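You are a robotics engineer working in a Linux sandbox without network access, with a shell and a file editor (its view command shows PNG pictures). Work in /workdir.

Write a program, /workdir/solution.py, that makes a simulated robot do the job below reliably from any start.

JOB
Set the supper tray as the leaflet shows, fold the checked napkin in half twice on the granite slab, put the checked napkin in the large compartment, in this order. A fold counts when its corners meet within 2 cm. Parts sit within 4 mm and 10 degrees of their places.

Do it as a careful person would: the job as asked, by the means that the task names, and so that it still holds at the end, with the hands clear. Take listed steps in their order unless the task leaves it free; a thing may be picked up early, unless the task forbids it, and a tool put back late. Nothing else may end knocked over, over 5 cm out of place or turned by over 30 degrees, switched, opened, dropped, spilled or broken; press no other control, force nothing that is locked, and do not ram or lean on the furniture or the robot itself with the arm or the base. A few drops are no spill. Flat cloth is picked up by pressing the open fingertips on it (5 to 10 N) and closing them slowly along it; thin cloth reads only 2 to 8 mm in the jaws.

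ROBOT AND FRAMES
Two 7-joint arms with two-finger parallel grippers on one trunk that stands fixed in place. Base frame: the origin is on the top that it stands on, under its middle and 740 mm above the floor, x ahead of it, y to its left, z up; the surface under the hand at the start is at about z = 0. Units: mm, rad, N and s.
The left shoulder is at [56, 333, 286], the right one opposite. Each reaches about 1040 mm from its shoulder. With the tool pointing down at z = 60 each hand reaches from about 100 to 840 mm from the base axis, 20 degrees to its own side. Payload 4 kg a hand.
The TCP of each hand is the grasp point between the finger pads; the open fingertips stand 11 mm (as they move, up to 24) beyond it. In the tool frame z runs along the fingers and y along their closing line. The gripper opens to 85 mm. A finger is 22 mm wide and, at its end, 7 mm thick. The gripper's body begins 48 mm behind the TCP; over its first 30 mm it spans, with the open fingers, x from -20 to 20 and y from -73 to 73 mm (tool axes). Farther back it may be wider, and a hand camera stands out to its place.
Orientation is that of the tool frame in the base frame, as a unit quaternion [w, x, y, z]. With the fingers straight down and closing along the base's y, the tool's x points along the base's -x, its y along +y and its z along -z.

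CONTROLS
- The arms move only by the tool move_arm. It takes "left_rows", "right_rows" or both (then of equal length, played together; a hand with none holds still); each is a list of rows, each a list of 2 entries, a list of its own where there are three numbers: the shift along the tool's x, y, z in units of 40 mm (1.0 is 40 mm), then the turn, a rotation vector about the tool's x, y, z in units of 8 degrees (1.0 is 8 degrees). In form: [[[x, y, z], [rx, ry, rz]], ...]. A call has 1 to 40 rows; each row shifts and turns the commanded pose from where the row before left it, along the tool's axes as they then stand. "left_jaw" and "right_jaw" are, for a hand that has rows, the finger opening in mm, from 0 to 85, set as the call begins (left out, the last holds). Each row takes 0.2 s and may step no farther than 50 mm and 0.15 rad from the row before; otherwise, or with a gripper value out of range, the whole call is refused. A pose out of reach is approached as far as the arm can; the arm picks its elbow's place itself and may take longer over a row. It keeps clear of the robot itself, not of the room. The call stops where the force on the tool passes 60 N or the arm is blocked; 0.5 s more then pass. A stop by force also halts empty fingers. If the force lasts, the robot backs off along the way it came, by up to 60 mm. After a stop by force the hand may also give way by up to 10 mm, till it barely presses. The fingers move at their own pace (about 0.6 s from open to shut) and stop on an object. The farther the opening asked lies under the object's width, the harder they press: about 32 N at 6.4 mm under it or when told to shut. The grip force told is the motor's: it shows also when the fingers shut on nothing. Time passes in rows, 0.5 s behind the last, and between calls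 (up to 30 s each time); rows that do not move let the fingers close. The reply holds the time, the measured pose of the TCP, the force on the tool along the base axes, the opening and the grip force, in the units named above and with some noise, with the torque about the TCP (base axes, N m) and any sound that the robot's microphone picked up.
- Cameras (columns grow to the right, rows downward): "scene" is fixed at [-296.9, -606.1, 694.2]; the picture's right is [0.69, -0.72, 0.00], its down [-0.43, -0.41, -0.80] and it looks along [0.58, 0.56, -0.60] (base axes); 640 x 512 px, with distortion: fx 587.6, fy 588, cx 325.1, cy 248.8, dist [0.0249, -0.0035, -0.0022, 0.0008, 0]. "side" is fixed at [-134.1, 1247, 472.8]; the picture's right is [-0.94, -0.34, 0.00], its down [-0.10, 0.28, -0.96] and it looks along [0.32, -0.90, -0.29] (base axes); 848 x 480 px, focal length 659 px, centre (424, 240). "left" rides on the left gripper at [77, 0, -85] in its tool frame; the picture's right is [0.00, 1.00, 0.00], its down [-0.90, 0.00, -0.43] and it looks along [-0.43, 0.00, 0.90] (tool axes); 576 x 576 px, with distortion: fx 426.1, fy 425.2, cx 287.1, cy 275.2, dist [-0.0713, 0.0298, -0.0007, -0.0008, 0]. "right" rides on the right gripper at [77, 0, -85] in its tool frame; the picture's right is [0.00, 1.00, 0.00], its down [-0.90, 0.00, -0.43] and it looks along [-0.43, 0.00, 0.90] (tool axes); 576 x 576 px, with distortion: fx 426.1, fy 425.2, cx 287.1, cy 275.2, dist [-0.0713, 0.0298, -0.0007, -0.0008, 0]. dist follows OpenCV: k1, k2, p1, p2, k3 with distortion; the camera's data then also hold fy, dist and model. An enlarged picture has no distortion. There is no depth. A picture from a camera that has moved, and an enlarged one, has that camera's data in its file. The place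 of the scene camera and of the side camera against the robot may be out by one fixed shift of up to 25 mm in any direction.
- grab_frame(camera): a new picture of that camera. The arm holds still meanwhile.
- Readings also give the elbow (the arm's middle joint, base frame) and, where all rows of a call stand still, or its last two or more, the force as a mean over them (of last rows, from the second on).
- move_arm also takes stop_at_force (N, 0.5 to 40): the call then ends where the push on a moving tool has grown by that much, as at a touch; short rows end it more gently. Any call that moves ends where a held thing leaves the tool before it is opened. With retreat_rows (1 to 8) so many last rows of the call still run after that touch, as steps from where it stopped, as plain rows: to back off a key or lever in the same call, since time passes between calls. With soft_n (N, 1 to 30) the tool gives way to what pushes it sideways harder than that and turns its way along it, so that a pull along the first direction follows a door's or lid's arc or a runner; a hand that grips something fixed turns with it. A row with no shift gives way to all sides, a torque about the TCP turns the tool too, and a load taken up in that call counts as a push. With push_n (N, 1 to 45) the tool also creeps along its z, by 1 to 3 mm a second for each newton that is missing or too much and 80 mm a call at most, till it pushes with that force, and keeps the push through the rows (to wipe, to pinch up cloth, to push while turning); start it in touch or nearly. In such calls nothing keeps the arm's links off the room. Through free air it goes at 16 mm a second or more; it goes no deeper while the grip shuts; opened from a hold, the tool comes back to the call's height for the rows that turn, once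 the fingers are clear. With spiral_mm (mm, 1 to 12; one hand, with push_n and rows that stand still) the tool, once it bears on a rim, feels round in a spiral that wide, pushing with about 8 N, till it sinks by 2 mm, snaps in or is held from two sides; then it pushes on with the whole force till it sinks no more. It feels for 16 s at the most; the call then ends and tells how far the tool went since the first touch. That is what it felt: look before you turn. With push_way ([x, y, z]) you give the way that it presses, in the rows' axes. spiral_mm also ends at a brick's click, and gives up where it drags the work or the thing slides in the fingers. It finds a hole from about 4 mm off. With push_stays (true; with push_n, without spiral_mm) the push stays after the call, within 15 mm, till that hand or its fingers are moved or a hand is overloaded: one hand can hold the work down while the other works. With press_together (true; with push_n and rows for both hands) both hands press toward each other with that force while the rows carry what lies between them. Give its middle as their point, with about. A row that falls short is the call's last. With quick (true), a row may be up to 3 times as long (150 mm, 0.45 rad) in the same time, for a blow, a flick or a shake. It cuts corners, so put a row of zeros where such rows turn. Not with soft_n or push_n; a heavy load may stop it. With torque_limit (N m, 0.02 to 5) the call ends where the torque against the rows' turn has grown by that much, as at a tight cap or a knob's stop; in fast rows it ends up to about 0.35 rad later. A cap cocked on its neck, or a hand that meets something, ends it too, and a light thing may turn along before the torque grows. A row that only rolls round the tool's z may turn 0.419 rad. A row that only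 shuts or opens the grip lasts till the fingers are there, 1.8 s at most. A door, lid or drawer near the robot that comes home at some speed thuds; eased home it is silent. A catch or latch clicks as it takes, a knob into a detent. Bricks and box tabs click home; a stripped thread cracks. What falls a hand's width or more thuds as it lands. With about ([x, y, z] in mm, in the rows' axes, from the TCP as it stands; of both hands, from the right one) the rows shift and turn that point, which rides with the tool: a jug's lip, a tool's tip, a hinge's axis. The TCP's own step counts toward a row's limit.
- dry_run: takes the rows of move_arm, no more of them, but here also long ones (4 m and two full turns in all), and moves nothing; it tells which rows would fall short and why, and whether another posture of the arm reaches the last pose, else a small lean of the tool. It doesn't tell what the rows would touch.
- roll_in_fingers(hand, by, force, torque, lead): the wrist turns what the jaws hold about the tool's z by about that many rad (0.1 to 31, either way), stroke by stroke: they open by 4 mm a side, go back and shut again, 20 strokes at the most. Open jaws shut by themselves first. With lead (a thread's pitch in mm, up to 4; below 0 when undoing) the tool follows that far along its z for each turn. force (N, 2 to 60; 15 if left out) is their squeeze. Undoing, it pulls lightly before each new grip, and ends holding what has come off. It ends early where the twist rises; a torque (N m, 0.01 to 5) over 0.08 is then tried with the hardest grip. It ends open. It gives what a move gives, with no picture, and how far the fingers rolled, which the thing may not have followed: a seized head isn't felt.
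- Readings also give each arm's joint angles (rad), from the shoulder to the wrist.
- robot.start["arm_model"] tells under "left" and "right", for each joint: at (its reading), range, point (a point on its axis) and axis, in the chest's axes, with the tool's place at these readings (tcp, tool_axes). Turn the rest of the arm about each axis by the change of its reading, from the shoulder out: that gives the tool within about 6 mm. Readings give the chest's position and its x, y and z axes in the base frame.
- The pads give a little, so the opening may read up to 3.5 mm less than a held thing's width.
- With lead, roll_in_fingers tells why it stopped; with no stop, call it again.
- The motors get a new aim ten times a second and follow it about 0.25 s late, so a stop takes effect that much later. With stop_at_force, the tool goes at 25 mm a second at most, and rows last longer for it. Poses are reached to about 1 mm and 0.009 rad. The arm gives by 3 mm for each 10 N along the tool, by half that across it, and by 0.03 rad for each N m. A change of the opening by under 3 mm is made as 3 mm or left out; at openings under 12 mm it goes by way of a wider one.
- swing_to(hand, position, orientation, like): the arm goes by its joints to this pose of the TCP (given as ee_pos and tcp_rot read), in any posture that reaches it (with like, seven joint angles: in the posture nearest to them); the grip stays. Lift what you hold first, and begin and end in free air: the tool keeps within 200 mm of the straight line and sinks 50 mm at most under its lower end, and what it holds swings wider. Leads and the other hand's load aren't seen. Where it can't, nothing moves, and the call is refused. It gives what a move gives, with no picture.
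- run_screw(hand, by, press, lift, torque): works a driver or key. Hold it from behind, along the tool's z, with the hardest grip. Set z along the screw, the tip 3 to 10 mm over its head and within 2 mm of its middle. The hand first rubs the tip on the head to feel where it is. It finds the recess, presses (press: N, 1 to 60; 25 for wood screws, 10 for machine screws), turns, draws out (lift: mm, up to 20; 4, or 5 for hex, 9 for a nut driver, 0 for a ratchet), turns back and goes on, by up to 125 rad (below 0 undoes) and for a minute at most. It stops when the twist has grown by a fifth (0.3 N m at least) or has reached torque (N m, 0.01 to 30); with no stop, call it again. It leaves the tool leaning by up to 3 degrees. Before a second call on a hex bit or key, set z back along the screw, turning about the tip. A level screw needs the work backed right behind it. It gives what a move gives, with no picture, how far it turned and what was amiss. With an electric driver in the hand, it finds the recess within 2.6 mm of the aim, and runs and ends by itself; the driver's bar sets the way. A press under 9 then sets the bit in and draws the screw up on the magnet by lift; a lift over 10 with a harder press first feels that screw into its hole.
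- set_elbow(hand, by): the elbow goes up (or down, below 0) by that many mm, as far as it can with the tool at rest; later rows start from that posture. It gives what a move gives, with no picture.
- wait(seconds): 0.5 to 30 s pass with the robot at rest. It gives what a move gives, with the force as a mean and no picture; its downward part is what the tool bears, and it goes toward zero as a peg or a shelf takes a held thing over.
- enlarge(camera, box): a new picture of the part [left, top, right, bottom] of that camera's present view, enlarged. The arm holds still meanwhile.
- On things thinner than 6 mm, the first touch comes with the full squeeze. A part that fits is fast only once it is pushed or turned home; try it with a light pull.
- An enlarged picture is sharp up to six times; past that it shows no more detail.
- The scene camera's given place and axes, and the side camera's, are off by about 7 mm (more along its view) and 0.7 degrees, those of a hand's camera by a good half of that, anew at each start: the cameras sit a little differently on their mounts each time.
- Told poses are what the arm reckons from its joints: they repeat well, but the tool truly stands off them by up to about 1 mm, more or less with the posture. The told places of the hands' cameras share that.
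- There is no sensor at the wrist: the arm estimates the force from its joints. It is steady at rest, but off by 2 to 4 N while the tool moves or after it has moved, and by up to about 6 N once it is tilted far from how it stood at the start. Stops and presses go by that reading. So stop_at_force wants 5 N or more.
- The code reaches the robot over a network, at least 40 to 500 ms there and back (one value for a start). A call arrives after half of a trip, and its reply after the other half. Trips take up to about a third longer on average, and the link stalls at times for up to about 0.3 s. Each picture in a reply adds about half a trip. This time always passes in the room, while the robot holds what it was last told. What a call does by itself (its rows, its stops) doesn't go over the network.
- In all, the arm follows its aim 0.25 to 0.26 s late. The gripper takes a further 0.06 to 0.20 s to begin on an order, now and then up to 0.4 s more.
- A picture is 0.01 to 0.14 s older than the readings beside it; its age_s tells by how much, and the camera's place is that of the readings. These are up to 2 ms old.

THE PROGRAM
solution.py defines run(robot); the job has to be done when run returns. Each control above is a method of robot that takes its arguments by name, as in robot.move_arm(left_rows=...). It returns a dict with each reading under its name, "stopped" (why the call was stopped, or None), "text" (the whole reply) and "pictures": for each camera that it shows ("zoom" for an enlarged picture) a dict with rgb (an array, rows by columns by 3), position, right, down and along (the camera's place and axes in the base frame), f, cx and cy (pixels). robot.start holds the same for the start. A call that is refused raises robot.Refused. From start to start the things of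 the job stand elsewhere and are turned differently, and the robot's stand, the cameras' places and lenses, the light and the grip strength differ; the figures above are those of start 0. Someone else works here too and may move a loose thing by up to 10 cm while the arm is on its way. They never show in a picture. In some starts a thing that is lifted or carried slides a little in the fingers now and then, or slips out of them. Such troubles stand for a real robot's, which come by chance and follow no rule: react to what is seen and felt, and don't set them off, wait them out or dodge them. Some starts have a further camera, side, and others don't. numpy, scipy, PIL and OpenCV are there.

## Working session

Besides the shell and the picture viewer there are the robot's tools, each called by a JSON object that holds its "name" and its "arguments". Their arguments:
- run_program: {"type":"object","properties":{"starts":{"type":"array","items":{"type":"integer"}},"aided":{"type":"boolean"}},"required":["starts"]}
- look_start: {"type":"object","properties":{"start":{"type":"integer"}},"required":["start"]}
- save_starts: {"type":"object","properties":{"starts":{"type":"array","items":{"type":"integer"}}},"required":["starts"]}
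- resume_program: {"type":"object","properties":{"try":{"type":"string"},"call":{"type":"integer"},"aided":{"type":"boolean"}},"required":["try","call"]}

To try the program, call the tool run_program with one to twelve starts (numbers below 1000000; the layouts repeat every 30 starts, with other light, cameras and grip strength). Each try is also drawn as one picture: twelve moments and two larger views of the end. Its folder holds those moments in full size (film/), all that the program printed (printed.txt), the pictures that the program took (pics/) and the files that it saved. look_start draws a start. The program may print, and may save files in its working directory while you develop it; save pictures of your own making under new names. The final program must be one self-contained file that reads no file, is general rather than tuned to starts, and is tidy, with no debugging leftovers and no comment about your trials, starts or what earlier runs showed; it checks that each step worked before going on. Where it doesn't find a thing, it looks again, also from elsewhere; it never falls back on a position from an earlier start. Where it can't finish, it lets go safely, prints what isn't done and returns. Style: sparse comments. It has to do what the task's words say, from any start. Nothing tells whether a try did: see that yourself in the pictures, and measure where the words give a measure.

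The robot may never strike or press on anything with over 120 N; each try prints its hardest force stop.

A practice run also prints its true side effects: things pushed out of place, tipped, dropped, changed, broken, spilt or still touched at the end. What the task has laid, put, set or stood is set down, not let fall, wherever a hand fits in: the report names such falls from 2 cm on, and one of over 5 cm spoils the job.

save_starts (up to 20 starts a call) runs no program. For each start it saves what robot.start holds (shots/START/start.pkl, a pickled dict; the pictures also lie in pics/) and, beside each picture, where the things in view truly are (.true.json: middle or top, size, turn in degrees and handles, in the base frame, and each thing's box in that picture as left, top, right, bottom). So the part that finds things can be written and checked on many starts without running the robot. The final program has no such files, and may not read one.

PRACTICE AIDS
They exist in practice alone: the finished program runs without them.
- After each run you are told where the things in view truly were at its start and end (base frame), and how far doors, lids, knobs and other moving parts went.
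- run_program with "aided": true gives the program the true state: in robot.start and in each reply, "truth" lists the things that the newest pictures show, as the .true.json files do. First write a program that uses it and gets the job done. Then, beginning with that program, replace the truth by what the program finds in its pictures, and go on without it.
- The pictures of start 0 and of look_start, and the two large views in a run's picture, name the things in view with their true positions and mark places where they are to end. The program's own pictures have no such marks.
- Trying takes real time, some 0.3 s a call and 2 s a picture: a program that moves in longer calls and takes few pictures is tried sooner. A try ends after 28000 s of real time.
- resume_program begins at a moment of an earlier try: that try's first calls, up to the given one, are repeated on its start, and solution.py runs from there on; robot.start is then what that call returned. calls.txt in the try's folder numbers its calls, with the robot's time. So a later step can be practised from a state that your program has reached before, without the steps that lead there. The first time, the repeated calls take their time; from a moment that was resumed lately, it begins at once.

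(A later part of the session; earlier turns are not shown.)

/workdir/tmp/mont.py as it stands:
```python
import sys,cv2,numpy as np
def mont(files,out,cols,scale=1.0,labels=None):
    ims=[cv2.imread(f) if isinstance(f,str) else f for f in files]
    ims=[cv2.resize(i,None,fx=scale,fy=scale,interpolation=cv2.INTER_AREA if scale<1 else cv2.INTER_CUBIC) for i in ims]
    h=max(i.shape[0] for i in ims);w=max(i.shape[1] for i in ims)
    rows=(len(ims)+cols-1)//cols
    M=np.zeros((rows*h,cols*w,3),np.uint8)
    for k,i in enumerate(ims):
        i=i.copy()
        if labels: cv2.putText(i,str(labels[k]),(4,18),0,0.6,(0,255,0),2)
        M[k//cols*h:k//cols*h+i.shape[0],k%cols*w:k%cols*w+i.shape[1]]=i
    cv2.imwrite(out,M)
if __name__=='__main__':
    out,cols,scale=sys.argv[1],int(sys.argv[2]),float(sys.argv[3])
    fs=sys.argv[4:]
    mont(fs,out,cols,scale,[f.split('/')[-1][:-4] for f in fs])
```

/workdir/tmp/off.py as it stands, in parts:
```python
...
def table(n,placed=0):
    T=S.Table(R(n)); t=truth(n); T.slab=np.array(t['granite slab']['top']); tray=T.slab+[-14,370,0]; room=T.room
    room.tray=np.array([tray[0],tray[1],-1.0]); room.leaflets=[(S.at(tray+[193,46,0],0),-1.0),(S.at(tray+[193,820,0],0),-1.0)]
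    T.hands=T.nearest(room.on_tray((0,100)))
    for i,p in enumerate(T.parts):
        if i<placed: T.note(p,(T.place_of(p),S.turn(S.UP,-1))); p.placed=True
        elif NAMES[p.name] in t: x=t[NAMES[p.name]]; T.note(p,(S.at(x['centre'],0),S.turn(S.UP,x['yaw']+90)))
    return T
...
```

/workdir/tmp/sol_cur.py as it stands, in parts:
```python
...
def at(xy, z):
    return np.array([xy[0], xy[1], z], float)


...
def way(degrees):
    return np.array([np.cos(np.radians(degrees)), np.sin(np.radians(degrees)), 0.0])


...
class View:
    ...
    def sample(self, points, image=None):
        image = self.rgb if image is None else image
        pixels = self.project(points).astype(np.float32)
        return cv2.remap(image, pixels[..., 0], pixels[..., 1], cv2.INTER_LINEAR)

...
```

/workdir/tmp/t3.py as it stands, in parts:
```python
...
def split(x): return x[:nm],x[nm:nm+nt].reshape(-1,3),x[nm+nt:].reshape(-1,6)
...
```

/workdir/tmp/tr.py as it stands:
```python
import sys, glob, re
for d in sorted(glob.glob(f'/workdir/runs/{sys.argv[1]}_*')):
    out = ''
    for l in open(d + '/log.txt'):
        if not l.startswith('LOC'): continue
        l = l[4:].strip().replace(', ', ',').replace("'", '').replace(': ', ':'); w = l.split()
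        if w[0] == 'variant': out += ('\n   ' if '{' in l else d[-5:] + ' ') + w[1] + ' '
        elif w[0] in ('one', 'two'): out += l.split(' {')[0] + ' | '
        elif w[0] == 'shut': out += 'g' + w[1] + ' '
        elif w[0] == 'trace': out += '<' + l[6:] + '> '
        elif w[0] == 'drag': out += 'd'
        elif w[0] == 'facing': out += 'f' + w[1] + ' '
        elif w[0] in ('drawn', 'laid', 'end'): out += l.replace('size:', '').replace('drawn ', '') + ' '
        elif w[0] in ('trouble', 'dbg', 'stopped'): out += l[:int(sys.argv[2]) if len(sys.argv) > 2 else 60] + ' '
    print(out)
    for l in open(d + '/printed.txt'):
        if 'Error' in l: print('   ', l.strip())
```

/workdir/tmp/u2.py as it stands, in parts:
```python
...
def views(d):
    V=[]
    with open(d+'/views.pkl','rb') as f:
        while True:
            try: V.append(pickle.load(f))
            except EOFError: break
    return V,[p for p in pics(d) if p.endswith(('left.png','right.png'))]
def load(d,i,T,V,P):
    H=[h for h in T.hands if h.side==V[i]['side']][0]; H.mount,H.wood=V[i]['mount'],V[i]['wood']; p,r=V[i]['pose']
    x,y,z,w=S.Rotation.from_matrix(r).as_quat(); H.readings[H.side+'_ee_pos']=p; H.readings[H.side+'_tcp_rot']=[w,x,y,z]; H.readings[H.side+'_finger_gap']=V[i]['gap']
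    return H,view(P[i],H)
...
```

{"name": "run_program", "arguments": {"starts": [14401,14433,14483,14490,14522,14563,14587,14616,14644,14681,14705,14738], "aided": true}}

```text
start 14401: the program ran to its end; ended at 324 s after 153 calls; force stops 0; side effects: none; picture: runs/060_start14401/film.png
truly, at the start (base frame, mm): soup cup middle [119.0, -215.0, 34.0], turned -61.0 degrees; soup cup cover middle [304.0, -238.0, 17.0], turned -103.0 degrees; salt pot middle [503.0, -54.0, 27.0], turned 155.0 degrees; pepper pot middle [505.0, -152.0, 27.0], turned -71.0 degrees; relish dish middle [434.0, -202.0, 16.0], turned -82.0 degrees; beech soup spoon middle [233.0, -122.0, 7.0], turned -121.0 degrees; checked napkin middle [371.0, -806.0, 8.0], its own corners [[209.0, -634.0, 9.0], [202.0, -958.0, 9.0], [525.0, -972.0, 9.0], [532.0, -648.0, 9.0]], 100% lying open; granite slab top [371.0, -806.0, 8.0], turned -91.0 degrees; large compartment top [301.0, -404.0, 6.0], turned -91.0 degrees; supper tray middle [357.0, -435.0, 9.0], turned -91.0 degrees; empanada middle [422.0, 59.0, 23.0], turned -88.0 degrees; leaflet middle [646.0, -390.0, 133.0], turned -91.0 degrees; empanada middle [340.0, 60.0, 23.0], turned -97.0 degrees; walnut board middle [340.0, 60.0, 6.0], turned -91.0 degrees; empanada middle [258.0, 61.0, 23.0], turned -86.0 degrees
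truly, at the end (base frame, mm): soup cup middle [119.0, -215.0, 34.0], turned -61.0 degrees; soup cup cover middle [304.0, -238.0, 17.0], turned -103.0 degrees; salt pot middle [503.0, -54.0, 27.0], turned 155.0 degrees; pepper pot middle [505.0, -152.0, 27.0], turned -71.0 degrees; relish dish middle [434.0, -202.0, 16.0], turned -82.0 degrees; beech soup spoon middle [233.0, -122.0, 7.0], turned -121.0 degrees; checked napkin middle [314.0, -740.0, 16.0], its own corners [[208.0, -795.0, 25.0], [216.0, -801.0, 14.0], [198.0, -787.0, 15.0], [422.0, -761.0, 29.0]], 30% lying open; granite slab top [371.0, -806.0, 8.0], turned -91.0 degrees; large compartment top [301.0, -404.0, 6.0], turned -91.0 degrees; supper tray middle [357.0, -435.0, 9.0], turned -91.0 degrees
truly, parts that move: white pizza box left lid wing turns from 90 (shut) to 0 (open) degrees: 0 at the start, 0 to 0 on the way, 0 at the end; white pizza box lid turns from 90 (shut) to 0 (open) degrees: 0 at the start, 0 to 0 on the way, 0 at the end; white pizza box right lid wing turns from 90 (shut) to 0 (open) degrees: 0 at the start, 0 to 0 on the way, 0 at the end; white pizza box back wall turns from 90 (shut) to 0 (open) degrees: -0 at the start, -0 to -0 on the way, -0 at the end; white pizza box right back ear turns from 90 (shut) to 0 (open) degrees: 0 at the start, 0 to 0 on the way, 0 at the end

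start 14433: the program ran to its end; ended at 258 s after 115 calls; force stops 0; side effects: none; picture: runs/060_start14433/film.png
truly, at the start (base frame, mm): soup cup middle [98.0, -72.0, 34.0], turned -141.0 degrees; soup cup cover middle [260.0, -11.0, 17.0], turned -125.0 degrees; salt pot middle [429.0, 120.0, 27.0], turned 133.0 degrees; pepper pot middle [475.0, 150.0, 27.0], turned -144.0 degrees; relish dish middle [401.0, -43.0, 16.0], turned -117.0 degrees; beech soup spoon middle [228.0, 78.0, 7.0], turned -80.0 degrees; checked napkin middle [371.0, -594.0, 8.0], its own corners [[209.0, -422.0, 9.0], [202.0, -746.0, 9.0], [525.0, -759.0, 9.0], [532.0, -436.0, 9.0]], 100% lying open; granite slab top [371.0, -593.0, 8.0], turned -91.0 degrees; large compartment top [301.0, -192.0, 6.0], turned -91.0 degrees; supper tray middle [357.0, -223.0, 9.0], turned -91.0 degrees; leaflet middle [646.0, -178.0, 133.0], turned -91.0 degrees; empanada middle [422.0, 271.0, 23.0], turned -88.0 degrees; empanada middle [340.0, 272.0, 23.0], turned -97.0 degrees; walnut board middle [340.0, 272.0, 6.0], turned -91.0 degrees; empanada middle [258.0, 273.0, 23.0], turned -86.0 degrees
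truly, at the end (base frame, mm): soup cup middle [98.0, -72.0, 34.0], turned -141.0 degrees; soup cup cover middle [260.0, -11.0, 17.0], turned -125.0 degrees; salt pot middle [429.0, 120.0, 27.0], turned 133.0 degrees; pepper pot middle [475.0, 150.0, 27.0], turned -144.0 degrees; relish dish middle [401.0, -43.0, 16.0], turned -117.0 degrees; beech soup spoon middle [228.0, 78.0, 7.0], turned -80.0 degrees; checked napkin middle [291.0, -199.0, 12.0], its own corners [[378.0, -274.0, 11.0], [370.0, -257.0, 8.0], [373.0, -265.0, 7.0], [372.0, -259.0, 11.0]], 26% lying open; granite slab top [371.0, -593.0, 8.0], turned -91.0 degrees; large compartment top [301.0, -192.0, 6.0], turned -91.0 degrees; supper tray middle [357.0, -223.0, 9.0], turned -91.0 degrees; leaflet middle [646.0, -178.0, 133.0], turned -91.0 degrees; white pizza box left back ear middle [241.0, 707.0, 2.0], turned to 0.0 degrees (shut 90.0, open 0.0)
truly, parts that move: white pizza box left back ear turns from 90 (shut) to 0 (open) degrees: 0 at the start, 0 to 0 on the way, 0 at the end; white pizza box left lid wing turns from 90 (shut) to 0 (open) degrees: 0 at the start, 0 to 0 on the way, 0 at the end

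start 14483: the program ran to its end; ended at 317 s after 124 calls; force stops 0; side effects: none; picture: runs/060_start14483/film.png
truly, at the start (base frame, mm): soup cup middle [100.0, 68.0, 34.0], turned -82.0 degrees; soup cup cover middle [263.0, 34.0, 17.0], turned -61.0 degrees; salt pot middle [514.0, 137.0, 27.0], turned 87.0 degrees; pepper pot middle [450.0, 173.0, 27.0], turned 61.0 degrees; relish dish middle [419.0, 83.0, 16.0], turned -73.0 degrees; beech soup spoon middle [273.0, 144.0, 7.0], turned -67.0 degrees; checked napkin middle [371.0, -524.0, 8.0], its own corners [[209.0, -352.0, 9.0], [202.0, -675.0, 9.0], [525.0, -689.0, 9.0], [532.0, -365.0, 9.0]], 100% lying open; granite slab top [371.0, -523.0, 8.0], turned -91.0 degrees; large compartment top [301.0, -122.0, 6.0], turned -91.0 degrees; supper tray middle [357.0, -152.0, 9.0], turned -91.0 degrees; leaflet middle [646.0, -107.0, 133.0], turned -91.0 degrees
truly, at the end (base frame, mm): soup cup middle [100.0, 68.0, 34.0], turned -82.0 degrees; soup cup cover middle [263.0, 34.0, 17.0], turned -61.0 degrees; salt pot middle [514.0, 137.0, 27.0], turned 87.0 degrees; pepper pot middle [450.0, 173.0, 27.0], turned 61.0 degrees; relish dish middle [419.0, 83.0, 16.0], turned -73.0 degrees; beech soup spoon middle [273.0, 144.0, 7.0], turned -67.0 degrees; checked napkin middle [340.0, -604.0, 11.0], its own corners [[261.0, -696.0, 9.0], [265.0, -689.0, 10.0], [257.0, -661.0, 11.0], [259.0, -655.0, 12.0]], 28% lying open; granite slab top [371.0, -523.0, 8.0], turned -91.0 degrees; large compartment top [301.0, -122.0, 6.0], turned -91.0 degrees

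start 14490: the program ran to its end; ended at 198 s after 85 calls; force stops 0; side effects: none; picture: runs/060_start14490/film.png
truly, at the start (base frame, mm): soup cup middle [277.0, 378.0, 34.0], turned -109.0 degrees; soup cup cover middle [344.0, 318.0, 17.0], turned -93.0 degrees; salt pot middle [447.0, 454.0, 27.0], turned 125.0 degrees; pepper pot middle [530.0, 531.0, 27.0], turned -140.0 degrees; relish dish middle [460.0, 334.0, 16.0], turned -91.0 degrees; beech soup spoon middle [193.0, 418.0, 7.0], turned -59.0 degrees; checked napkin middle [371.0, -241.0, 8.0], its own corners [[209.0, -69.0, 9.0], [202.0, -392.0, 9.0], [525.0, -406.0, 9.0], [532.0, -82.0, 9.0]], 100% lying open; granite slab top [371.0, -240.0, 8.0], turned -91.0 degrees; large compartment top [301.0, 161.0, 6.0], turned -91.0 degrees; leaflet middle [646.0, 176.0, 133.0], turned -91.0 degrees; supper tray middle [357.0, 130.0, 9.0], turned -91.0 degrees; empanada middle [422.0, 624.0, 23.0], turned -88.0 degrees; empanada middle [340.0, 626.0, 23.0], turned -97.0 degrees; walnut board middle [340.0, 626.0, 6.0], turned -91.0 degrees; empanada middle [258.0, 627.0, 23.0], turned -86.0 degrees
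truly, at the end (base frame, mm): soup cup middle [277.0, 378.0, 34.0], turned -109.0 degrees; soup cup cover middle [344.0, 318.0, 17.0], turned -93.0 degrees; salt pot middle [447.0, 454.0, 27.0], turned 125.0 degrees; pepper pot middle [530.0, 531.0, 27.0], turned -140.0 degrees; relish dish middle [460.0, 334.0, 16.0], turned -91.0 degrees; beech soup spoon middle [193.0, 418.0, 7.0], turned -59.0 degrees; checked napkin middle [397.0, -322.0, 16.0], its own corners [[338.0, -421.0, 21.0], [320.0, -393.0, 15.0], [315.0, -380.0, 10.0], [317.0, -377.0, 12.0]], 26% lying open; granite slab top [371.0, -240.0, 8.0], turned -91.0 degrees; large compartment top [301.0, 161.0, 6.0], turned -91.0 degrees

start 14522: the program ran to its end; ended at 284 s after 119 calls; force stops 0; side effects: none; picture: runs/060_start14522/film.png
truly, at the start (base frame, mm): soup cup middle [270.0, 428.0, 34.0], turned -118.0 degrees; soup cup cover middle [388.0, 401.0, 17.0], turned -88.0 degrees; salt pot middle [488.0, 572.0, 27.0], turned 119.0 degrees; pepper pot middle [584.0, 579.0, 27.0], turned -162.0 degrees; relish dish middle [500.0, 486.0, 16.0], turned -52.0 degrees; beech soup spoon middle [170.0, 454.0, 7.0], turned -52.0 degrees; checked napkin middle [371.0, -170.0, 8.0], its own corners [[209.0, 2.0, 9.0], [202.0, -322.0, 9.0], [525.0, -335.0, 9.0], [532.0, -12.0, 9.0]], 100% lying open; granite slab top [371.0, -169.0, 8.0], turned -91.0 degrees; large compartment top [301.0, 232.0, 6.0], turned -91.0 degrees; supper tray middle [357.0, 201.0, 9.0], turned -91.0 degrees; leaflet middle [646.0, 247.0, 133.0], turned -91.0 degrees; empanada middle [422.0, 695.0, 23.0], turned -88.0 degrees; empanada middle [340.0, 696.0, 23.0], turned -97.0 degrees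; walnut board middle [340.0, 696.0, 6.0], turned -91.0 degrees; empanada middle [258.0, 698.0, 23.0], turned -86.0 degrees
truly, at the end (base frame, mm): soup cup middle [270.0, 428.0, 34.0], turned -118.0 degrees; soup cup cover middle [388.0, 401.0, 17.0], turned -88.0 degrees; salt pot middle [488.0, 572.0, 27.0], turned 119.0 degrees; pepper pot middle [584.0, 579.0, 27.0], turned -162.0 degrees; relish dish middle [500.0, 486.0, 16.0], turned -52.0 degrees; beech soup spoon middle [170.0, 454.0, 7.0], turned -52.0 degrees; checked napkin middle [396.0, -250.0, 11.0], its own corners [[317.0, -337.0, 9.0], [319.0, -330.0, 13.0], [309.0, -304.0, 11.0], [310.0, -297.0, 12.0]], 28% lying open; granite slab top [371.0, -169.0, 8.0], turned -91.0 degrees; large compartment top [301.0, 232.0, 6.0], turned -91.0 degrees; empanada middle [258.0, 698.0, 23.0], turned -86.0 degrees

start 14563: the program ran to its end; ended at 117 s after 52 calls; force stops 0; side effects: none; picture: runs/060_start14563/film.png
truly, at the start (base frame, mm): soup cup middle [270.0, 349.0, 34.0], turned -82.0 degrees; soup cup cover middle [416.0, 380.0, 17.0], turned -92.0 degrees; salt pot middle [472.0, 497.0, 27.0], turned 49.0 degrees; pepper pot middle [510.0, 434.0, 27.0], turned -59.0 degrees; relish dish middle [536.0, 542.0, 16.0], turned -54.0 degrees; beech soup spoon middle [328.0, 483.0, 7.0], turned -88.0 degrees; checked napkin middle [407.0, -205.0, 8.0], its own corners [[244.0, -33.0, 9.0], [237.0, -357.0, 9.0], [560.0, -370.0, 9.0], [567.0, -47.0, 9.0]], 100% lying open; granite slab top [406.0, -205.0, 8.0], turned -91.0 degrees; large compartment top [336.0, 197.0, 6.0], turned -91.0 degrees; supper tray middle [392.0, 166.0, 9.0], turned -91.0 degrees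; leaflet middle [682.0, 233.0, 133.0], turned -91.0 degrees; empanada middle [457.0, 660.0, 23.0], turned -88.0 degrees; empanada middle [375.0, 661.0, 23.0], turned -97.0 degrees; walnut board middle [375.0, 661.0, 6.0], turned -91.0 degrees
truly, at the end (base frame, mm): soup cup middle [270.0, 349.0, 34.0], turned -82.0 degrees; soup cup cover middle [416.0, 380.0, 17.0], turned -92.0 degrees; salt pot middle [472.0, 497.0, 27.0], turned 49.0 degrees; pepper pot middle [510.0, 434.0, 27.0], turned -59.0 degrees; relish dish middle [536.0, 542.0, 16.0], turned -54.0 degrees; beech soup spoon middle [328.0, 483.0, 7.0], turned -88.0 degrees; checked napkin middle [425.0, -195.0, 14.0], its own corners [[500.0, -91.0, 9.0], [496.0, -99.0, 11.0], [487.0, -100.0, 25.0], [513.0, -303.0, 9.0]], 33% lying open; granite slab top [406.0, -205.0, 8.0], turned -91.0 degrees; large compartment top [336.0, 197.0, 6.0], turned -91.0 degrees; supper tray middle [392.0, 166.0, 9.0], turned -91.0 degrees

start 14587: the program ran to its end; ended at 116 s after 52 calls; force stops 0; side effects: none; picture: runs/060_start14587/film.png
truly, at the start (base frame, mm): soup cup middle [195.0, 393.0, 34.0], turned -91.0 degrees; soup cup cover middle [359.0, 448.0, 17.0], turned -61.0 degrees; salt pot middle [471.0, 526.0, 27.0], turned -104.0 degrees; pepper pot middle [545.0, 609.0, 27.0], turned -119.0 degrees; relish dish middle [511.0, 457.0, 16.0], turned -95.0 degrees; beech soup spoon middle [264.0, 553.0, 7.0], turned -97.0 degrees; checked napkin middle [407.0, -135.0, 8.0], its own corners [[244.0, 37.0, 9.0], [237.0, -286.0, 9.0], [560.0, -300.0, 9.0], [567.0, 24.0, 9.0]], 100% lying open; granite slab top [406.0, -134.0, 8.0], turned -91.0 degrees; large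 compartment top [336.0, 267.0, 6.0], turned -91.0 degrees; empanada middle [457.0, 730.0, 23.0], turned -88.0 degrees; empanada middle [375.0, 732.0, 23.0], turned -97.0 degrees; walnut board middle [375.0, 732.0, 6.0], turned -91.0 degrees; supper tray middle [392.0, 236.0, 9.0], turned -91.0 degrees; empanada middle [293.0, 733.0, 23.0], turned -86.0 degrees; white pizza box inner wall middle [387.0, 870.0, 2.0], turned to 0.0 degrees (shut 90.0, open 0.0); white pizza box right front ear middle [503.0, 921.0, 2.0], turned to -0.0 degrees (shut 90.0, open 0.0)
truly, at the end (base frame, mm): soup cup middle [195.0, 393.0, 34.0], turned -91.0 degrees; soup cup cover middle [359.0, 448.0, 17.0], turned -61.0 degrees; salt pot middle [471.0, 526.0, 27.0], turned -104.0 degrees; pepper pot middle [545.0, 609.0, 27.0], turned -119.0 degrees; relish dish middle [511.0, 457.0, 16.0], turned -95.0 degrees; beech soup spoon middle [264.0, 553.0, 7.0], turned -97.0 degrees; checked napkin middle [428.0, -128.0, 14.0], its own corners [[502.0, -19.0, 9.0], [499.0, -28.0, 11.0], [490.0, -27.0, 18.0], [512.0, -247.0, 9.0]], 35% lying open; granite slab top [406.0, -134.0, 8.0], turned -91.0 degrees; large compartment top [336.0, 267.0, 6.0], turned -91.0 degrees; supper tray middle [392.0, 236.0, 9.0], turned -91.0 degrees
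truly, parts that move: white pizza box inner wall turns from 90 (shut) to 0 (open) degrees: 0 at the start, 0 to 0 on the way, 0 at the end; white pizza box right front ear turns from 90 (shut) to 0 (open) degrees: -0 at the start, -0 to -0 on the way, -0 at the end

start 14616: the program ran to its end; ended at 470 s after 188 calls; force stops 0; side effects: none; picture: runs/060_start14616/film.png
truly, at the start (base frame, mm): soup cup middle [106.0, -219.0, 34.0], turned -32.0 degrees; soup cup cover middle [248.0, -190.0, 17.0], turned -114.0 degrees; salt pot middle [501.0, -48.0, 27.0], turned 130.0 degrees; pepper pot middle [455.0, -117.0, 27.0], turned -36.0 degrees; relish dish middle [396.0, -270.0, 16.0], turned -95.0 degrees; beech soup spoon middle [216.0, -116.0, 7.0], turned -87.0 degrees; checked napkin middle [371.0, -806.0, 8.0], its own corners [[209.0, -634.0, 9.0], [202.0, -958.0, 9.0], [525.0, -972.0, 9.0], [532.0, -648.0, 9.0]], 100% lying open; granite slab top [371.0, -806.0, 8.0], turned -91.0 degrees; large compartment top [301.0, -404.0, 6.0], turned -91.0 degrees; leaflet middle [646.0, -390.0, 133.0], turned -91.0 degrees; empanada middle [422.0, 59.0, 23.0], turned -88.0 degrees; supper tray middle [357.0, -435.0, 9.0], turned -91.0 degrees; empanada middle [340.0, 60.0, 23.0], turned -97.0 degrees; walnut board middle [340.0, 60.0, 6.0], turned -91.0 degrees; empanada middle [258.0, 61.0, 23.0], turned -86.0 degrees; white pizza box inner wall middle [352.0, 198.0, 2.0], turned to 0.0 degrees (shut 90.0, open 0.0)
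truly, at the end (base frame, mm): soup cup middle [106.0, -219.0, 34.0], turned -32.0 degrees; soup cup cover middle [248.0, -190.0, 17.0], turned -114.0 degrees; salt pot middle [501.0, -48.0, 27.0], turned 130.0 degrees; pepper pot middle [455.0, -117.0, 27.0], turned -36.0 degrees; relish dish middle [396.0, -270.0, 16.0], turned -95.0 degrees; beech soup spoon middle [216.0, -116.0, 7.0], turned -87.0 degrees; checked napkin middle [297.0, -402.0, 13.0], its own corners [[369.0, -489.0, 9.0], [361.0, -477.0, 8.0], [357.0, -483.0, 7.0], [373.0, -478.0, 11.0]], 26% lying open; granite slab top [371.0, -806.0, 8.0], turned -91.0 degrees; large compartment top [301.0, -404.0, 6.0], turned -91.0 degrees; supper tray middle [357.0, -435.0, 9.0], turned -91.0 degrees; leaflet middle [646.0, -390.0, 133.0], turned -91.0 degrees
truly, parts that move: white pizza box inner wall turns from 90 (shut) to 0 (open) degrees: 0 at the start, 0 to 0 on the way, 0 at the end

start 14644: the program ran to its end; ended at 199 s after 87 calls; force stops 0; side effects: none; picture: runs/060_start14644/film.png
truly, at the start (base frame, mm): soup cup middle [143.0, 6.0, 34.0], turned -72.0 degrees; soup cup cover middle [373.0, -22.0, 17.0], turned -105.0 degrees; salt pot middle [442.0, 121.0, 27.0], turned -176.0 degrees; pepper pot middle [480.0, 65.0, 27.0], turned 71.0 degrees; relish dish middle [505.0, 169.0, 16.0], turned 58.0 degrees; beech soup spoon middle [283.0, 100.0, 7.0], turned -77.0 degrees; checked napkin middle [371.0, -594.0, 8.0], its own corners [[209.0, -422.0, 9.0], [202.0, -746.0, 9.0], [525.0, -759.0, 9.0], [532.0, -436.0, 9.0]], 100% lying open; granite slab top [371.0, -593.0, 8.0], turned -91.0 degrees; large compartment top [301.0, -192.0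, 6.0], turned -91.0 degrees; supper tray middle [357.0, -223.0, 9.0], turned -91.0 degrees; leaflet middle [646.0, -178.0, 133.0], turned -91.0 degrees; empanada middle [422.0, 271.0, 23.0], turned -88.0 degrees; empanada middle [340.0, 272.0, 23.0], turned -97.0 degrees; walnut board middle [340.0, 272.0, 6.0], turned -91.0 degrees; empanada middle [258.0, 273.0, 23.0], turned -86.0 degrees
truly, at the end (base frame, mm): soup cup middle [143.0, 6.0, 34.0], turned -72.0 degrees; soup cup cover middle [373.0, -22.0, 17.0], turned -105.0 degrees; salt pot middle [442.0, 121.0, 27.0], turned -176.0 degrees; pepper pot middle [480.0, 65.0, 27.0], turned 71.0 degrees; relish dish middle [505.0, 169.0, 16.0], turned 58.0 degrees; beech soup spoon middle [283.0, 100.0, 7.0], turned -77.0 degrees; checked napkin middle [310.0, -666.0, 17.0], its own corners [[210.0, -743.0, 17.0], [212.0, -729.0, 17.0], [193.0, -712.0, 11.0], [388.0, -613.0, 17.0]], 27% lying open; granite slab top [371.0, -593.0, 8.0], turned -91.0 degrees; large compartment top [301.0, -192.0, 6.0], turned -91.0 degrees; white pizza box left back ear middle [241.0, 707.0, 2.0], turned to 0.0 degrees (shut 90.0, open 0.0)
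truly, parts that move: white pizza box left back ear turns from 90 (shut) to 0 (open) degrees: 0 at the start, 0 to 0 on the way, 0 at the end

start 14681: the program ran to its end; ended at 299 s after 146 calls; force stops 0; side effects: none; picture: runs/060_start14681/film.png
truly, at the start (base frame, mm): soup cup middle [253.0, 339.0, 34.0], turned -119.0 degrees; soup cup cover middle [339.0, 319.0, 17.0], turned -109.0 degrees; salt pot middle [505.0, 434.0, 27.0], turned -8.0 degrees; pepper pot middle [489.0, 507.0, 27.0], turned -145.0 degrees; relish dish middle [418.0, 375.0, 16.0], turned -66.0 degrees; beech soup spoon middle [153.0, 444.0, 7.0], turned -118.0 degrees; checked napkin middle [371.0, -241.0, 8.0], its own corners [[209.0, -69.0, 9.0], [202.0, -392.0, 9.0], [525.0, -406.0, 9.0], [532.0, -82.0, 9.0]], 100% lying open; granite slab top [371.0, -240.0, 8.0], turned -91.0 degrees; large compartment top [301.0, 161.0, 6.0], turned -91.0 degrees; leaflet middle [646.0, 176.0, 133.0], turned -91.0 degrees; supper tray middle [357.0, 130.0, 9.0], turned -91.0 degrees; empanada middle [422.0, 624.0, 23.0], turned -88.0 degrees; empanada middle [340.0, 626.0, 23.0], turned -97.0 degrees; walnut board middle [340.0, 626.0, 6.0], turned -91.0 degrees
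truly, at the end (base frame, mm): soup cup middle [253.0, 339.0, 34.0], turned -119.0 degrees; soup cup cover middle [339.0, 319.0, 17.0], turned -109.0 degrees; salt pot middle [505.0, 434.0, 27.0], turned -8.0 degrees; pepper pot middle [489.0, 507.0, 27.0], turned -145.0 degrees; relish dish middle [418.0, 375.0, 16.0], turned -66.0 degrees; beech soup spoon middle [153.0, 444.0, 7.0], turned -118.0 degrees; checked napkin middle [383.0, -296.0, 16.0], its own corners [[317.0, -408.0, 9.0], [317.0, -398.0, 11.0], [323.0, -395.0, 13.0], [310.0, -152.0, 15.0]], 29% lying open; granite slab top [371.0, -240.0, 8.0], turned -91.0 degrees; large compartment top [301.0, 161.0, 6.0], turned -91.0 degrees

start 14705: the program ran to its end; ended at 318 s after 121 calls; force stops 0; side effects: none; picture: runs/060_start14705/film.png
truly, at the start (base frame, mm): soup cup middle [110.0, -59.0, 34.0], turned 23.0 degrees; soup cup cover middle [252.0, 16.0, 17.0], turned -70.0 degrees; salt pot middle [445.0, 111.0, 27.0], turned 111.0 degrees; pepper pot middle [484.0, 57.0, 27.0], turned -123.0 degrees; relish dish middle [511.0, 169.0, 16.0], turned 139.0 degrees; beech soup spoon middle [249.0, 84.0, 7.0], turned -122.0 degrees; checked napkin middle [371.0, -594.0, 8.0], its own corners [[209.0, -422.0, 9.0], [202.0, -746.0, 9.0], [525.0, -759.0, 9.0], [532.0, -436.0, 9.0]], 100% lying open; granite slab top [371.0, -593.0, 8.0], turned -91.0 degrees; large compartment top [301.0, -192.0, 6.0], turned -91.0 degrees; supper tray middle [357.0, -223.0, 9.0], turned -91.0 degrees; leaflet middle [646.0, -178.0, 133.0], turned -91.0 degrees; empanada middle [422.0, 271.0, 23.0], turned -88.0 degrees; empanada middle [340.0, 272.0, 23.0], turned -97.0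 degrees; walnut board middle [340.0, 272.0, 6.0], turned -91.0 degrees
truly, at the end (base frame, mm): soup cup middle [110.0, -59.0, 34.0], turned 23.0 degrees; soup cup cover middle [252.0, 16.0, 17.0], turned -70.0 degrees; salt pot middle [445.0, 111.0, 27.0], turned 111.0 degrees; pepper pot middle [484.0, 57.0, 27.0], turned -123.0 degrees; relish dish middle [511.0, 169.0, 16.0], turned 139.0 degrees; beech soup spoon middle [249.0, 84.0, 7.0], turned -122.0 degrees; checked napkin middle [298.0, -193.0, 13.0], its own corners [[371.0, -280.0, 8.0], [360.0, -268.0, 8.0], [362.0, -269.0, 7.0], [373.0, -269.0, 9.0]], 27% lying open; granite slab top [371.0, -593.0, 8.0], turned -91.0 degrees; large compartment top [301.0, -192.0, 6.0], turned -91.0 degrees; supper tray middle [357.0, -223.0, 9.0], turned -91.0 degrees; leaflet middle [646.0, -178.0, 133.0], turned -91.0 degrees; white pizza box left back ear middle [241.0, 707.0, 2.0], turned to 0.0 degrees (shut 90.0, open 0.0)
truly, parts that move: white pizza box left back ear turns from 90 (shut) to 0 (open) degrees: 0 at the start, 0 to 0 on the way, 0 at the end

start 14738: the program ran to its end; ended at 251 s after 113 calls; force stops 0; side effects: none; picture: runs/060_start14738/film.png
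truly, at the start (base frame, mm): soup cup middle [174.0, 412.0, 34.0], turned -91.0 degrees; soup cup cover middle [348.0, 394.0, 17.0], turned -99.0 degrees; salt pot middle [452.0, 499.0, 27.0], turned -144.0 degrees; pepper pot middle [536.0, 554.0, 27.0], turned -92.0 degrees; relish dish middle [460.0, 404.0, 16.0], turned -91.0 degrees; beech soup spoon middle [333.0, 525.0, 7.0], turned -67.0 degrees; checked napkin middle [371.0, -170.0, 8.0], its own corners [[209.0, 2.0, 9.0], [202.0, -322.0, 9.0], [525.0, -335.0, 9.0], [532.0, -12.0, 9.0]], 100% lying open; granite slab top [371.0, -169.0, 8.0], turned -91.0 degrees; large compartment top [301.0, 232.0, 6.0], turned -91.0 degrees; leaflet middle [646.0, 247.0, 133.0], turned -91.0 degrees; empanada middle [422.0, 695.0, 23.0], turned -88.0 degrees; supper tray middle [357.0, 201.0, 9.0], turned -91.0 degrees; empanada middle [340.0, 696.0, 23.0], turned -97.0 degrees; walnut board middle [340.0, 696.0, 6.0], turned -91.0 degrees; empanada middle [258.0, 698.0, 23.0], turned -86.0 degrees
truly, at the end (base frame, mm): soup cup middle [174.0, 412.0, 34.0], turned -91.0 degrees; soup cup cover middle [348.0, 394.0, 17.0], turned -99.0 degrees; salt pot middle [452.0, 499.0, 27.0], turned -144.0 degrees; pepper pot middle [536.0, 554.0, 27.0], turned -92.0 degrees; relish dish middle [460.0, 404.0, 16.0], turned -91.0 degrees; beech soup spoon middle [333.0, 525.0, 7.0], turned -67.0 degrees; checked napkin middle [390.0, -252.0, 14.0], its own corners [[323.0, -343.0, 9.0], [318.0, -331.0, 10.0], [309.0, -322.0, 11.0], [305.0, -305.0, 13.0]], 27% lying open; granite slab top [371.0, -169.0, 8.0], turned -91.0 degrees; large compartment top [301.0, 232.0, 6.0], turned -91.0 degrees; empanada middle [258.0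, 698.0, 23.0], turned -86.0 degrees
```

```bash
cd /workdir; cat > tmp/tr.sh <<'E'
python /workdir/tmp/tr.py $1 | sed 's/{jut:\([0-9.]*\),true:/\1/g; s/{off://; s/yaw://; s/stopped stopped in row . (right hand):the held thing left th /!/g'
E
bash tmp/tr.sh 060; python tmp/tagm.py 060 6 250 two
```

```text
14401 1 dg1.5 one [-4,6] [2,3] t24 | ddg2.5 ddg2.5 dd!dg2.1 two [-7,-3] [7,-12] [-87,-42] sp 98 t40 | d!
   {jut:10,inset:56,deep:14} d[7,3] [-5,12] [92,47] sp 104 t41 10.5[(-83,11),(14,31),(2,10),(9,9)]} f179 g11.6 dd[8,2] [-4,13] [94,50] sp 107 t39 12.4[(-83,11),(16,26),(4,10),(12,9)]} f179 g2.9 g2.9 laid [18,-14] [-214,-37] t42 [-28,9],-7,[138,201]} 
14433 3 dg1.5 one [-5,3] [6,1] t26 | ddg1.9 two [-3,-5] [17,-2] [5,-9] sp 20 t37 | d
   {jut:13,inset:56,deep:14} d[3,5] [-16,1] [-5,7] sp 19 t37 12.2[(10,12),(20,13),(2,10),(4,9)]} f179 g2.7 g2.7 laid [6,1] [-10,-5] [3,1] sp 17 t39 [1,0],-2,[157,160]} 
   {jut:10,inset:66,deep:14} d[6,1] [-10,-4] [2,3] sp 17 t34 9.0[(0,12),(12,9),(-4,10),(2,9)]} f-91 g2.3 dd[6,3] [-8,-3] [5,4] sp 15 t35 11.2[(4,12),(16,12),(3,10),(8,9)]} f-91 g2.7 g2.7 laid [-3,8] [5,-9] [-1,6] sp 19 t34 [7,-10],5,[160,158]} 
14483 23 dg1.6 one [-4,4] [6,2] t26 | ddg2.1 two [-4,-5] [-25,-2] [-27,-8] sp 28 t28 | d
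   {jut:10,inset:66,deep:14} d![4,5] [26,2] [28,6] sp 29 t27 10.8[(-13,12),(-11,10),(11,9),(15,5)]} f-91 g2.1 dd[6,4] [30,-3] [34,1] sp 34 t28 10.4[(-14,12),(-10,11),(14,10),(20,6)]} f-91 g2.1 dd[6,4] [31,-4] [36,0] sp 36 t29 6.8[(-19,12),(-14,11),(11,10),(17,7)]} f-91 g2.1 dtrouble no grip 
14490 0 ddg1.7 one [-4,6] [1,5] t26 | ddg2.0 two [-6,-4] [-20,-2] [-25,-1] sp 25 t38 | d
   {jut:13,inset:66,deep:14} d[5,5] [20,3] [25,2] sp 25 t38 12.1[(-6,13),(-1,11),(14,10),(19,4)]} f-91 g2.7 g3.7 laid [28,-19] [41,-24] [44,-22] sp 49 t33 [-2,-2],2,[154,160]} 
14522 2 dg1.5 one [-2,6] [4,4] t26 | ddg2.0 two [-5,-4] [-27,0] [-31,-3] sp 31 t27 | d
   {jut:10,inset:56,deep:14} d[5,4] [27,1] [31,3] sp 31 t27 9.7[(-17,13),(-13,11),(9,11),(14,8)]} f-91 g2.0 dd[6,2] [31,-7] [37,-5] sp 37 t28 12.4[(-14,13),(-8,11),(16,10),(22,3)]} f-91 g2.0 dd[6,1] [31,-7] [37,-5] sp 37 t28 6.9[(-21,13),(-15,11),(10,10),(16,9)]} f-91 g2.0 dtrouble no grip 
14563 13 dg1.8 one [-5,5] [4,2] t26 | ddg2.1 two [-8,-4] [202,-30] t41 | trouble the napkin doesnt lie as it should,it measures 160 b 
14587 7 d!g1.6 one [-3,8] [2,5] t26 | ddg2.0 two [-9,-3] [220,-26] t48 | trouble the napkin doesnt lie as it should,it measures 159 b 
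14616 6 dg1.6 one [-2,6] [3,3] t25 | ddg10.8 ddg2.9 dddg3.2 two [-6,-2] [26,4] [14,2] sp 33 t36 | d
   {jut:13,inset:66,deep:14} d[6,2] [-25,-5] [-13,-2] sp 32 t35 13.2[(7,21),(19,7),(-12,10),(-6,9)]} f180 g2.0 dd[6,2] [-20,-5] [-8,-5] sp 27 t36 16.0[(10,15),(22,9),(-4,10),(2,9)]} f180 g2.9 g3.2 laid [6,-1] [-19,-13] [-7,-14] sp 28 t37 [0,-5],5,[167,158]} 
   {jut:10,inset:56,deep:14} d[6,0] [-21,-10] [-8,-12] sp 29 t36 9.5[(2,15),(15,8),(-12,10),(-6,9)]} f-91 g2.0 dd[5,0] [-9,-7] [2,-15] sp 16 t34 11.7[(9,18),(20,20),(6,10),(11,9)]} f-91 g2.9 g3.6 laid [4,6] [12,-6] [16,5] sp 17 t33 [-2,-5],0,[160,161]} 
14644 4 dg1.7 one [-7,2] [10,-2] t27 | ddg2.0 two [-1,-7] [5,5] [-92,-57] sp 115 t41 | d!
   {jut:10,inset:56,deep:14} dd[1,6] [-4,-7] [88,68] sp 118 t40 9.4[(-77,11),(15,20),(10,10),(11,9)]} f179 g2.5 g2.5 laid [19,-17] [-176,-133] t49 [-25,6],-1,[134,203]} 
14681 11 dg1.6 one [-7,5] [4,2] t26 | ddg1.6 ddddg1.6 ddg1.9 two [-12,-1] [-10,-9] [-29,4] sp 29 t42 | d
   {jut:13,inset:56,deep:14} dd[12,1] [10,9] [32,-7] sp 33 t30 13.0[(-14,12),(8,15),(6,11),(18,4)]} f-91 g2.6 g2.6 laid [10,0] [-243,16] t51 [-29,-13],-7,[202,130]} 
14705 5 dg1.7 one [-10,2] [5,0] t26 | ddg10.9 ddg2.0 two [-5,-7] [15,-4] [4,-1] sp 20 t36 | d
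   {jut:10,inset:66,deep:14} d[6,7] [-13,3] [-3,1] sp 19 t35 9.9[(8,21),(18,21),(-1,10),(5,9)]} f179 g2.6 g2.6 laid [3,4] [-11,-8] [0,-11] sp 18 t35 [5,-4],3,[162,163]} 
   {jut:13,inset:56,deep:14} d[3,5] [-11,-8] [0,-11] sp 19 t35 11.4[(4,10),(15,10),(1,10),(4,9)]} f-92 g2.6 g2.6 laid [-2,1] [9,-11] [11,0] sp 16 t31 [2,-4],1,[162,161]} 
14738 8 dg1.5 one [-4,4] [4,3] t26 | ddg8.0 dddg1.9 two [-9,-1] [-14,5] [-29,9] sp 30 t32 | d
   {jut:13,inset:66,deep:14} dd[9,2] [15,-5] [31,-11] sp 33 t30 12.1[(-10,13),(5,11),(11,10),(20,5)]} f-91 g2.7 g3.4 laid [12,-5] [21,-14] [38,-19] sp 42 t34 [0,-4],0,[160,156]} 
```

View /workdir/tmp/m1.png

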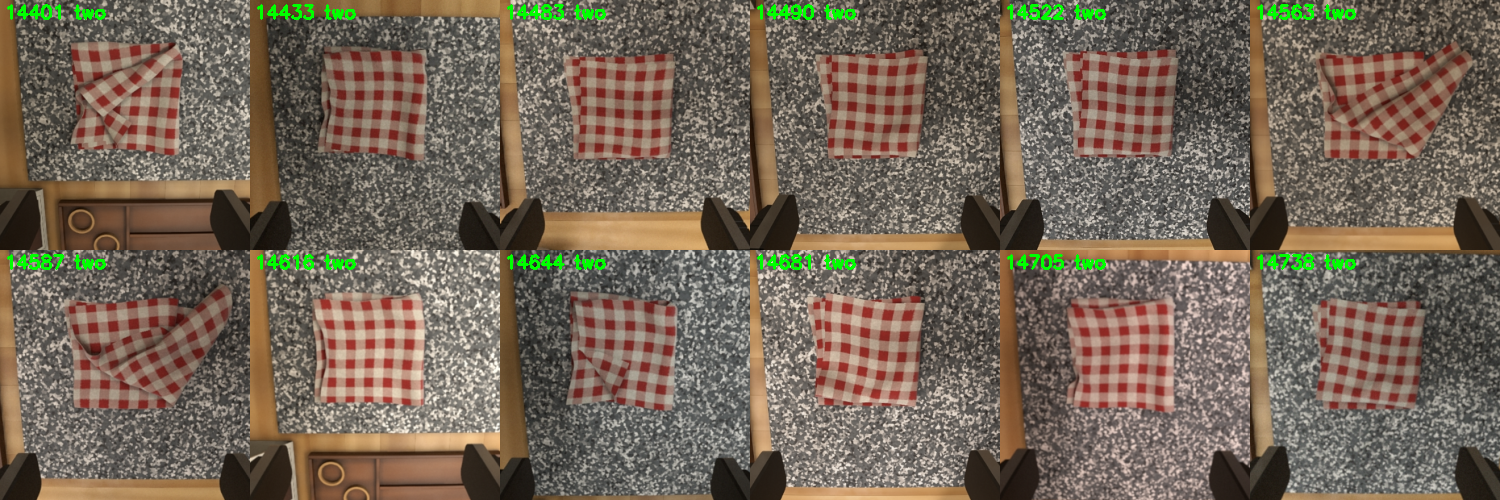

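```bash
cd /workdir/tmp; cat > u3.py <<'E'
from u2 import *
from mont import mont
ims=[];lb=[]
for d in sorted(sum((glob.glob('/workdir/runs/%s_*'%r) for r in sys.argv[1].split(',')),[]),key=lambda d:(table(int(d.split('start')[1])).slab[1]<-550,d)):
    n=int(d.split('start')[1]); T=table(n); V,P=views(d); I=[i for i,v in enumerate(V) if v['tag']==sys.argv[2]]
    if not I: continue
    i=I[0]; H,v=load(d,i,T,V,P); t=V[i]['truth']['checked napkin']; front=T.slab[1]<-550; inw=S.way(-1 if front else 89); asd=S.way(89 if front else -1)
    C=np.array(t['own_corners']); c=S.at(np.median(C,axis=0),11)+80*asd-20*inw
    a,b=np.meshgrid(np.arange(-110,110,.6),np.arange(45,-35,-.6)); G=c+a[...,None]*asd+b[...,None]*inw
    im=cv2.convertScaleAbs(v.sample(G)[...,::-1],alpha=1.4).copy()
    for k,col in zip(C,((0,255,0),(255,255,0),(255,0,0),(0,255,255))):
        cv2.circle(im,(int(((k-c)@asd+110)/.6),int((45-(k-c)@inw)/.6)),2,col,-1)
    ims.append(im); lb.append('%d %s'%(n,'F' if front else 'O'))
mont(ims,'/workdir/tmp/m1.png',4,1,lb)
E
python u3.py 058,059 two
```

```text
(no output)
```

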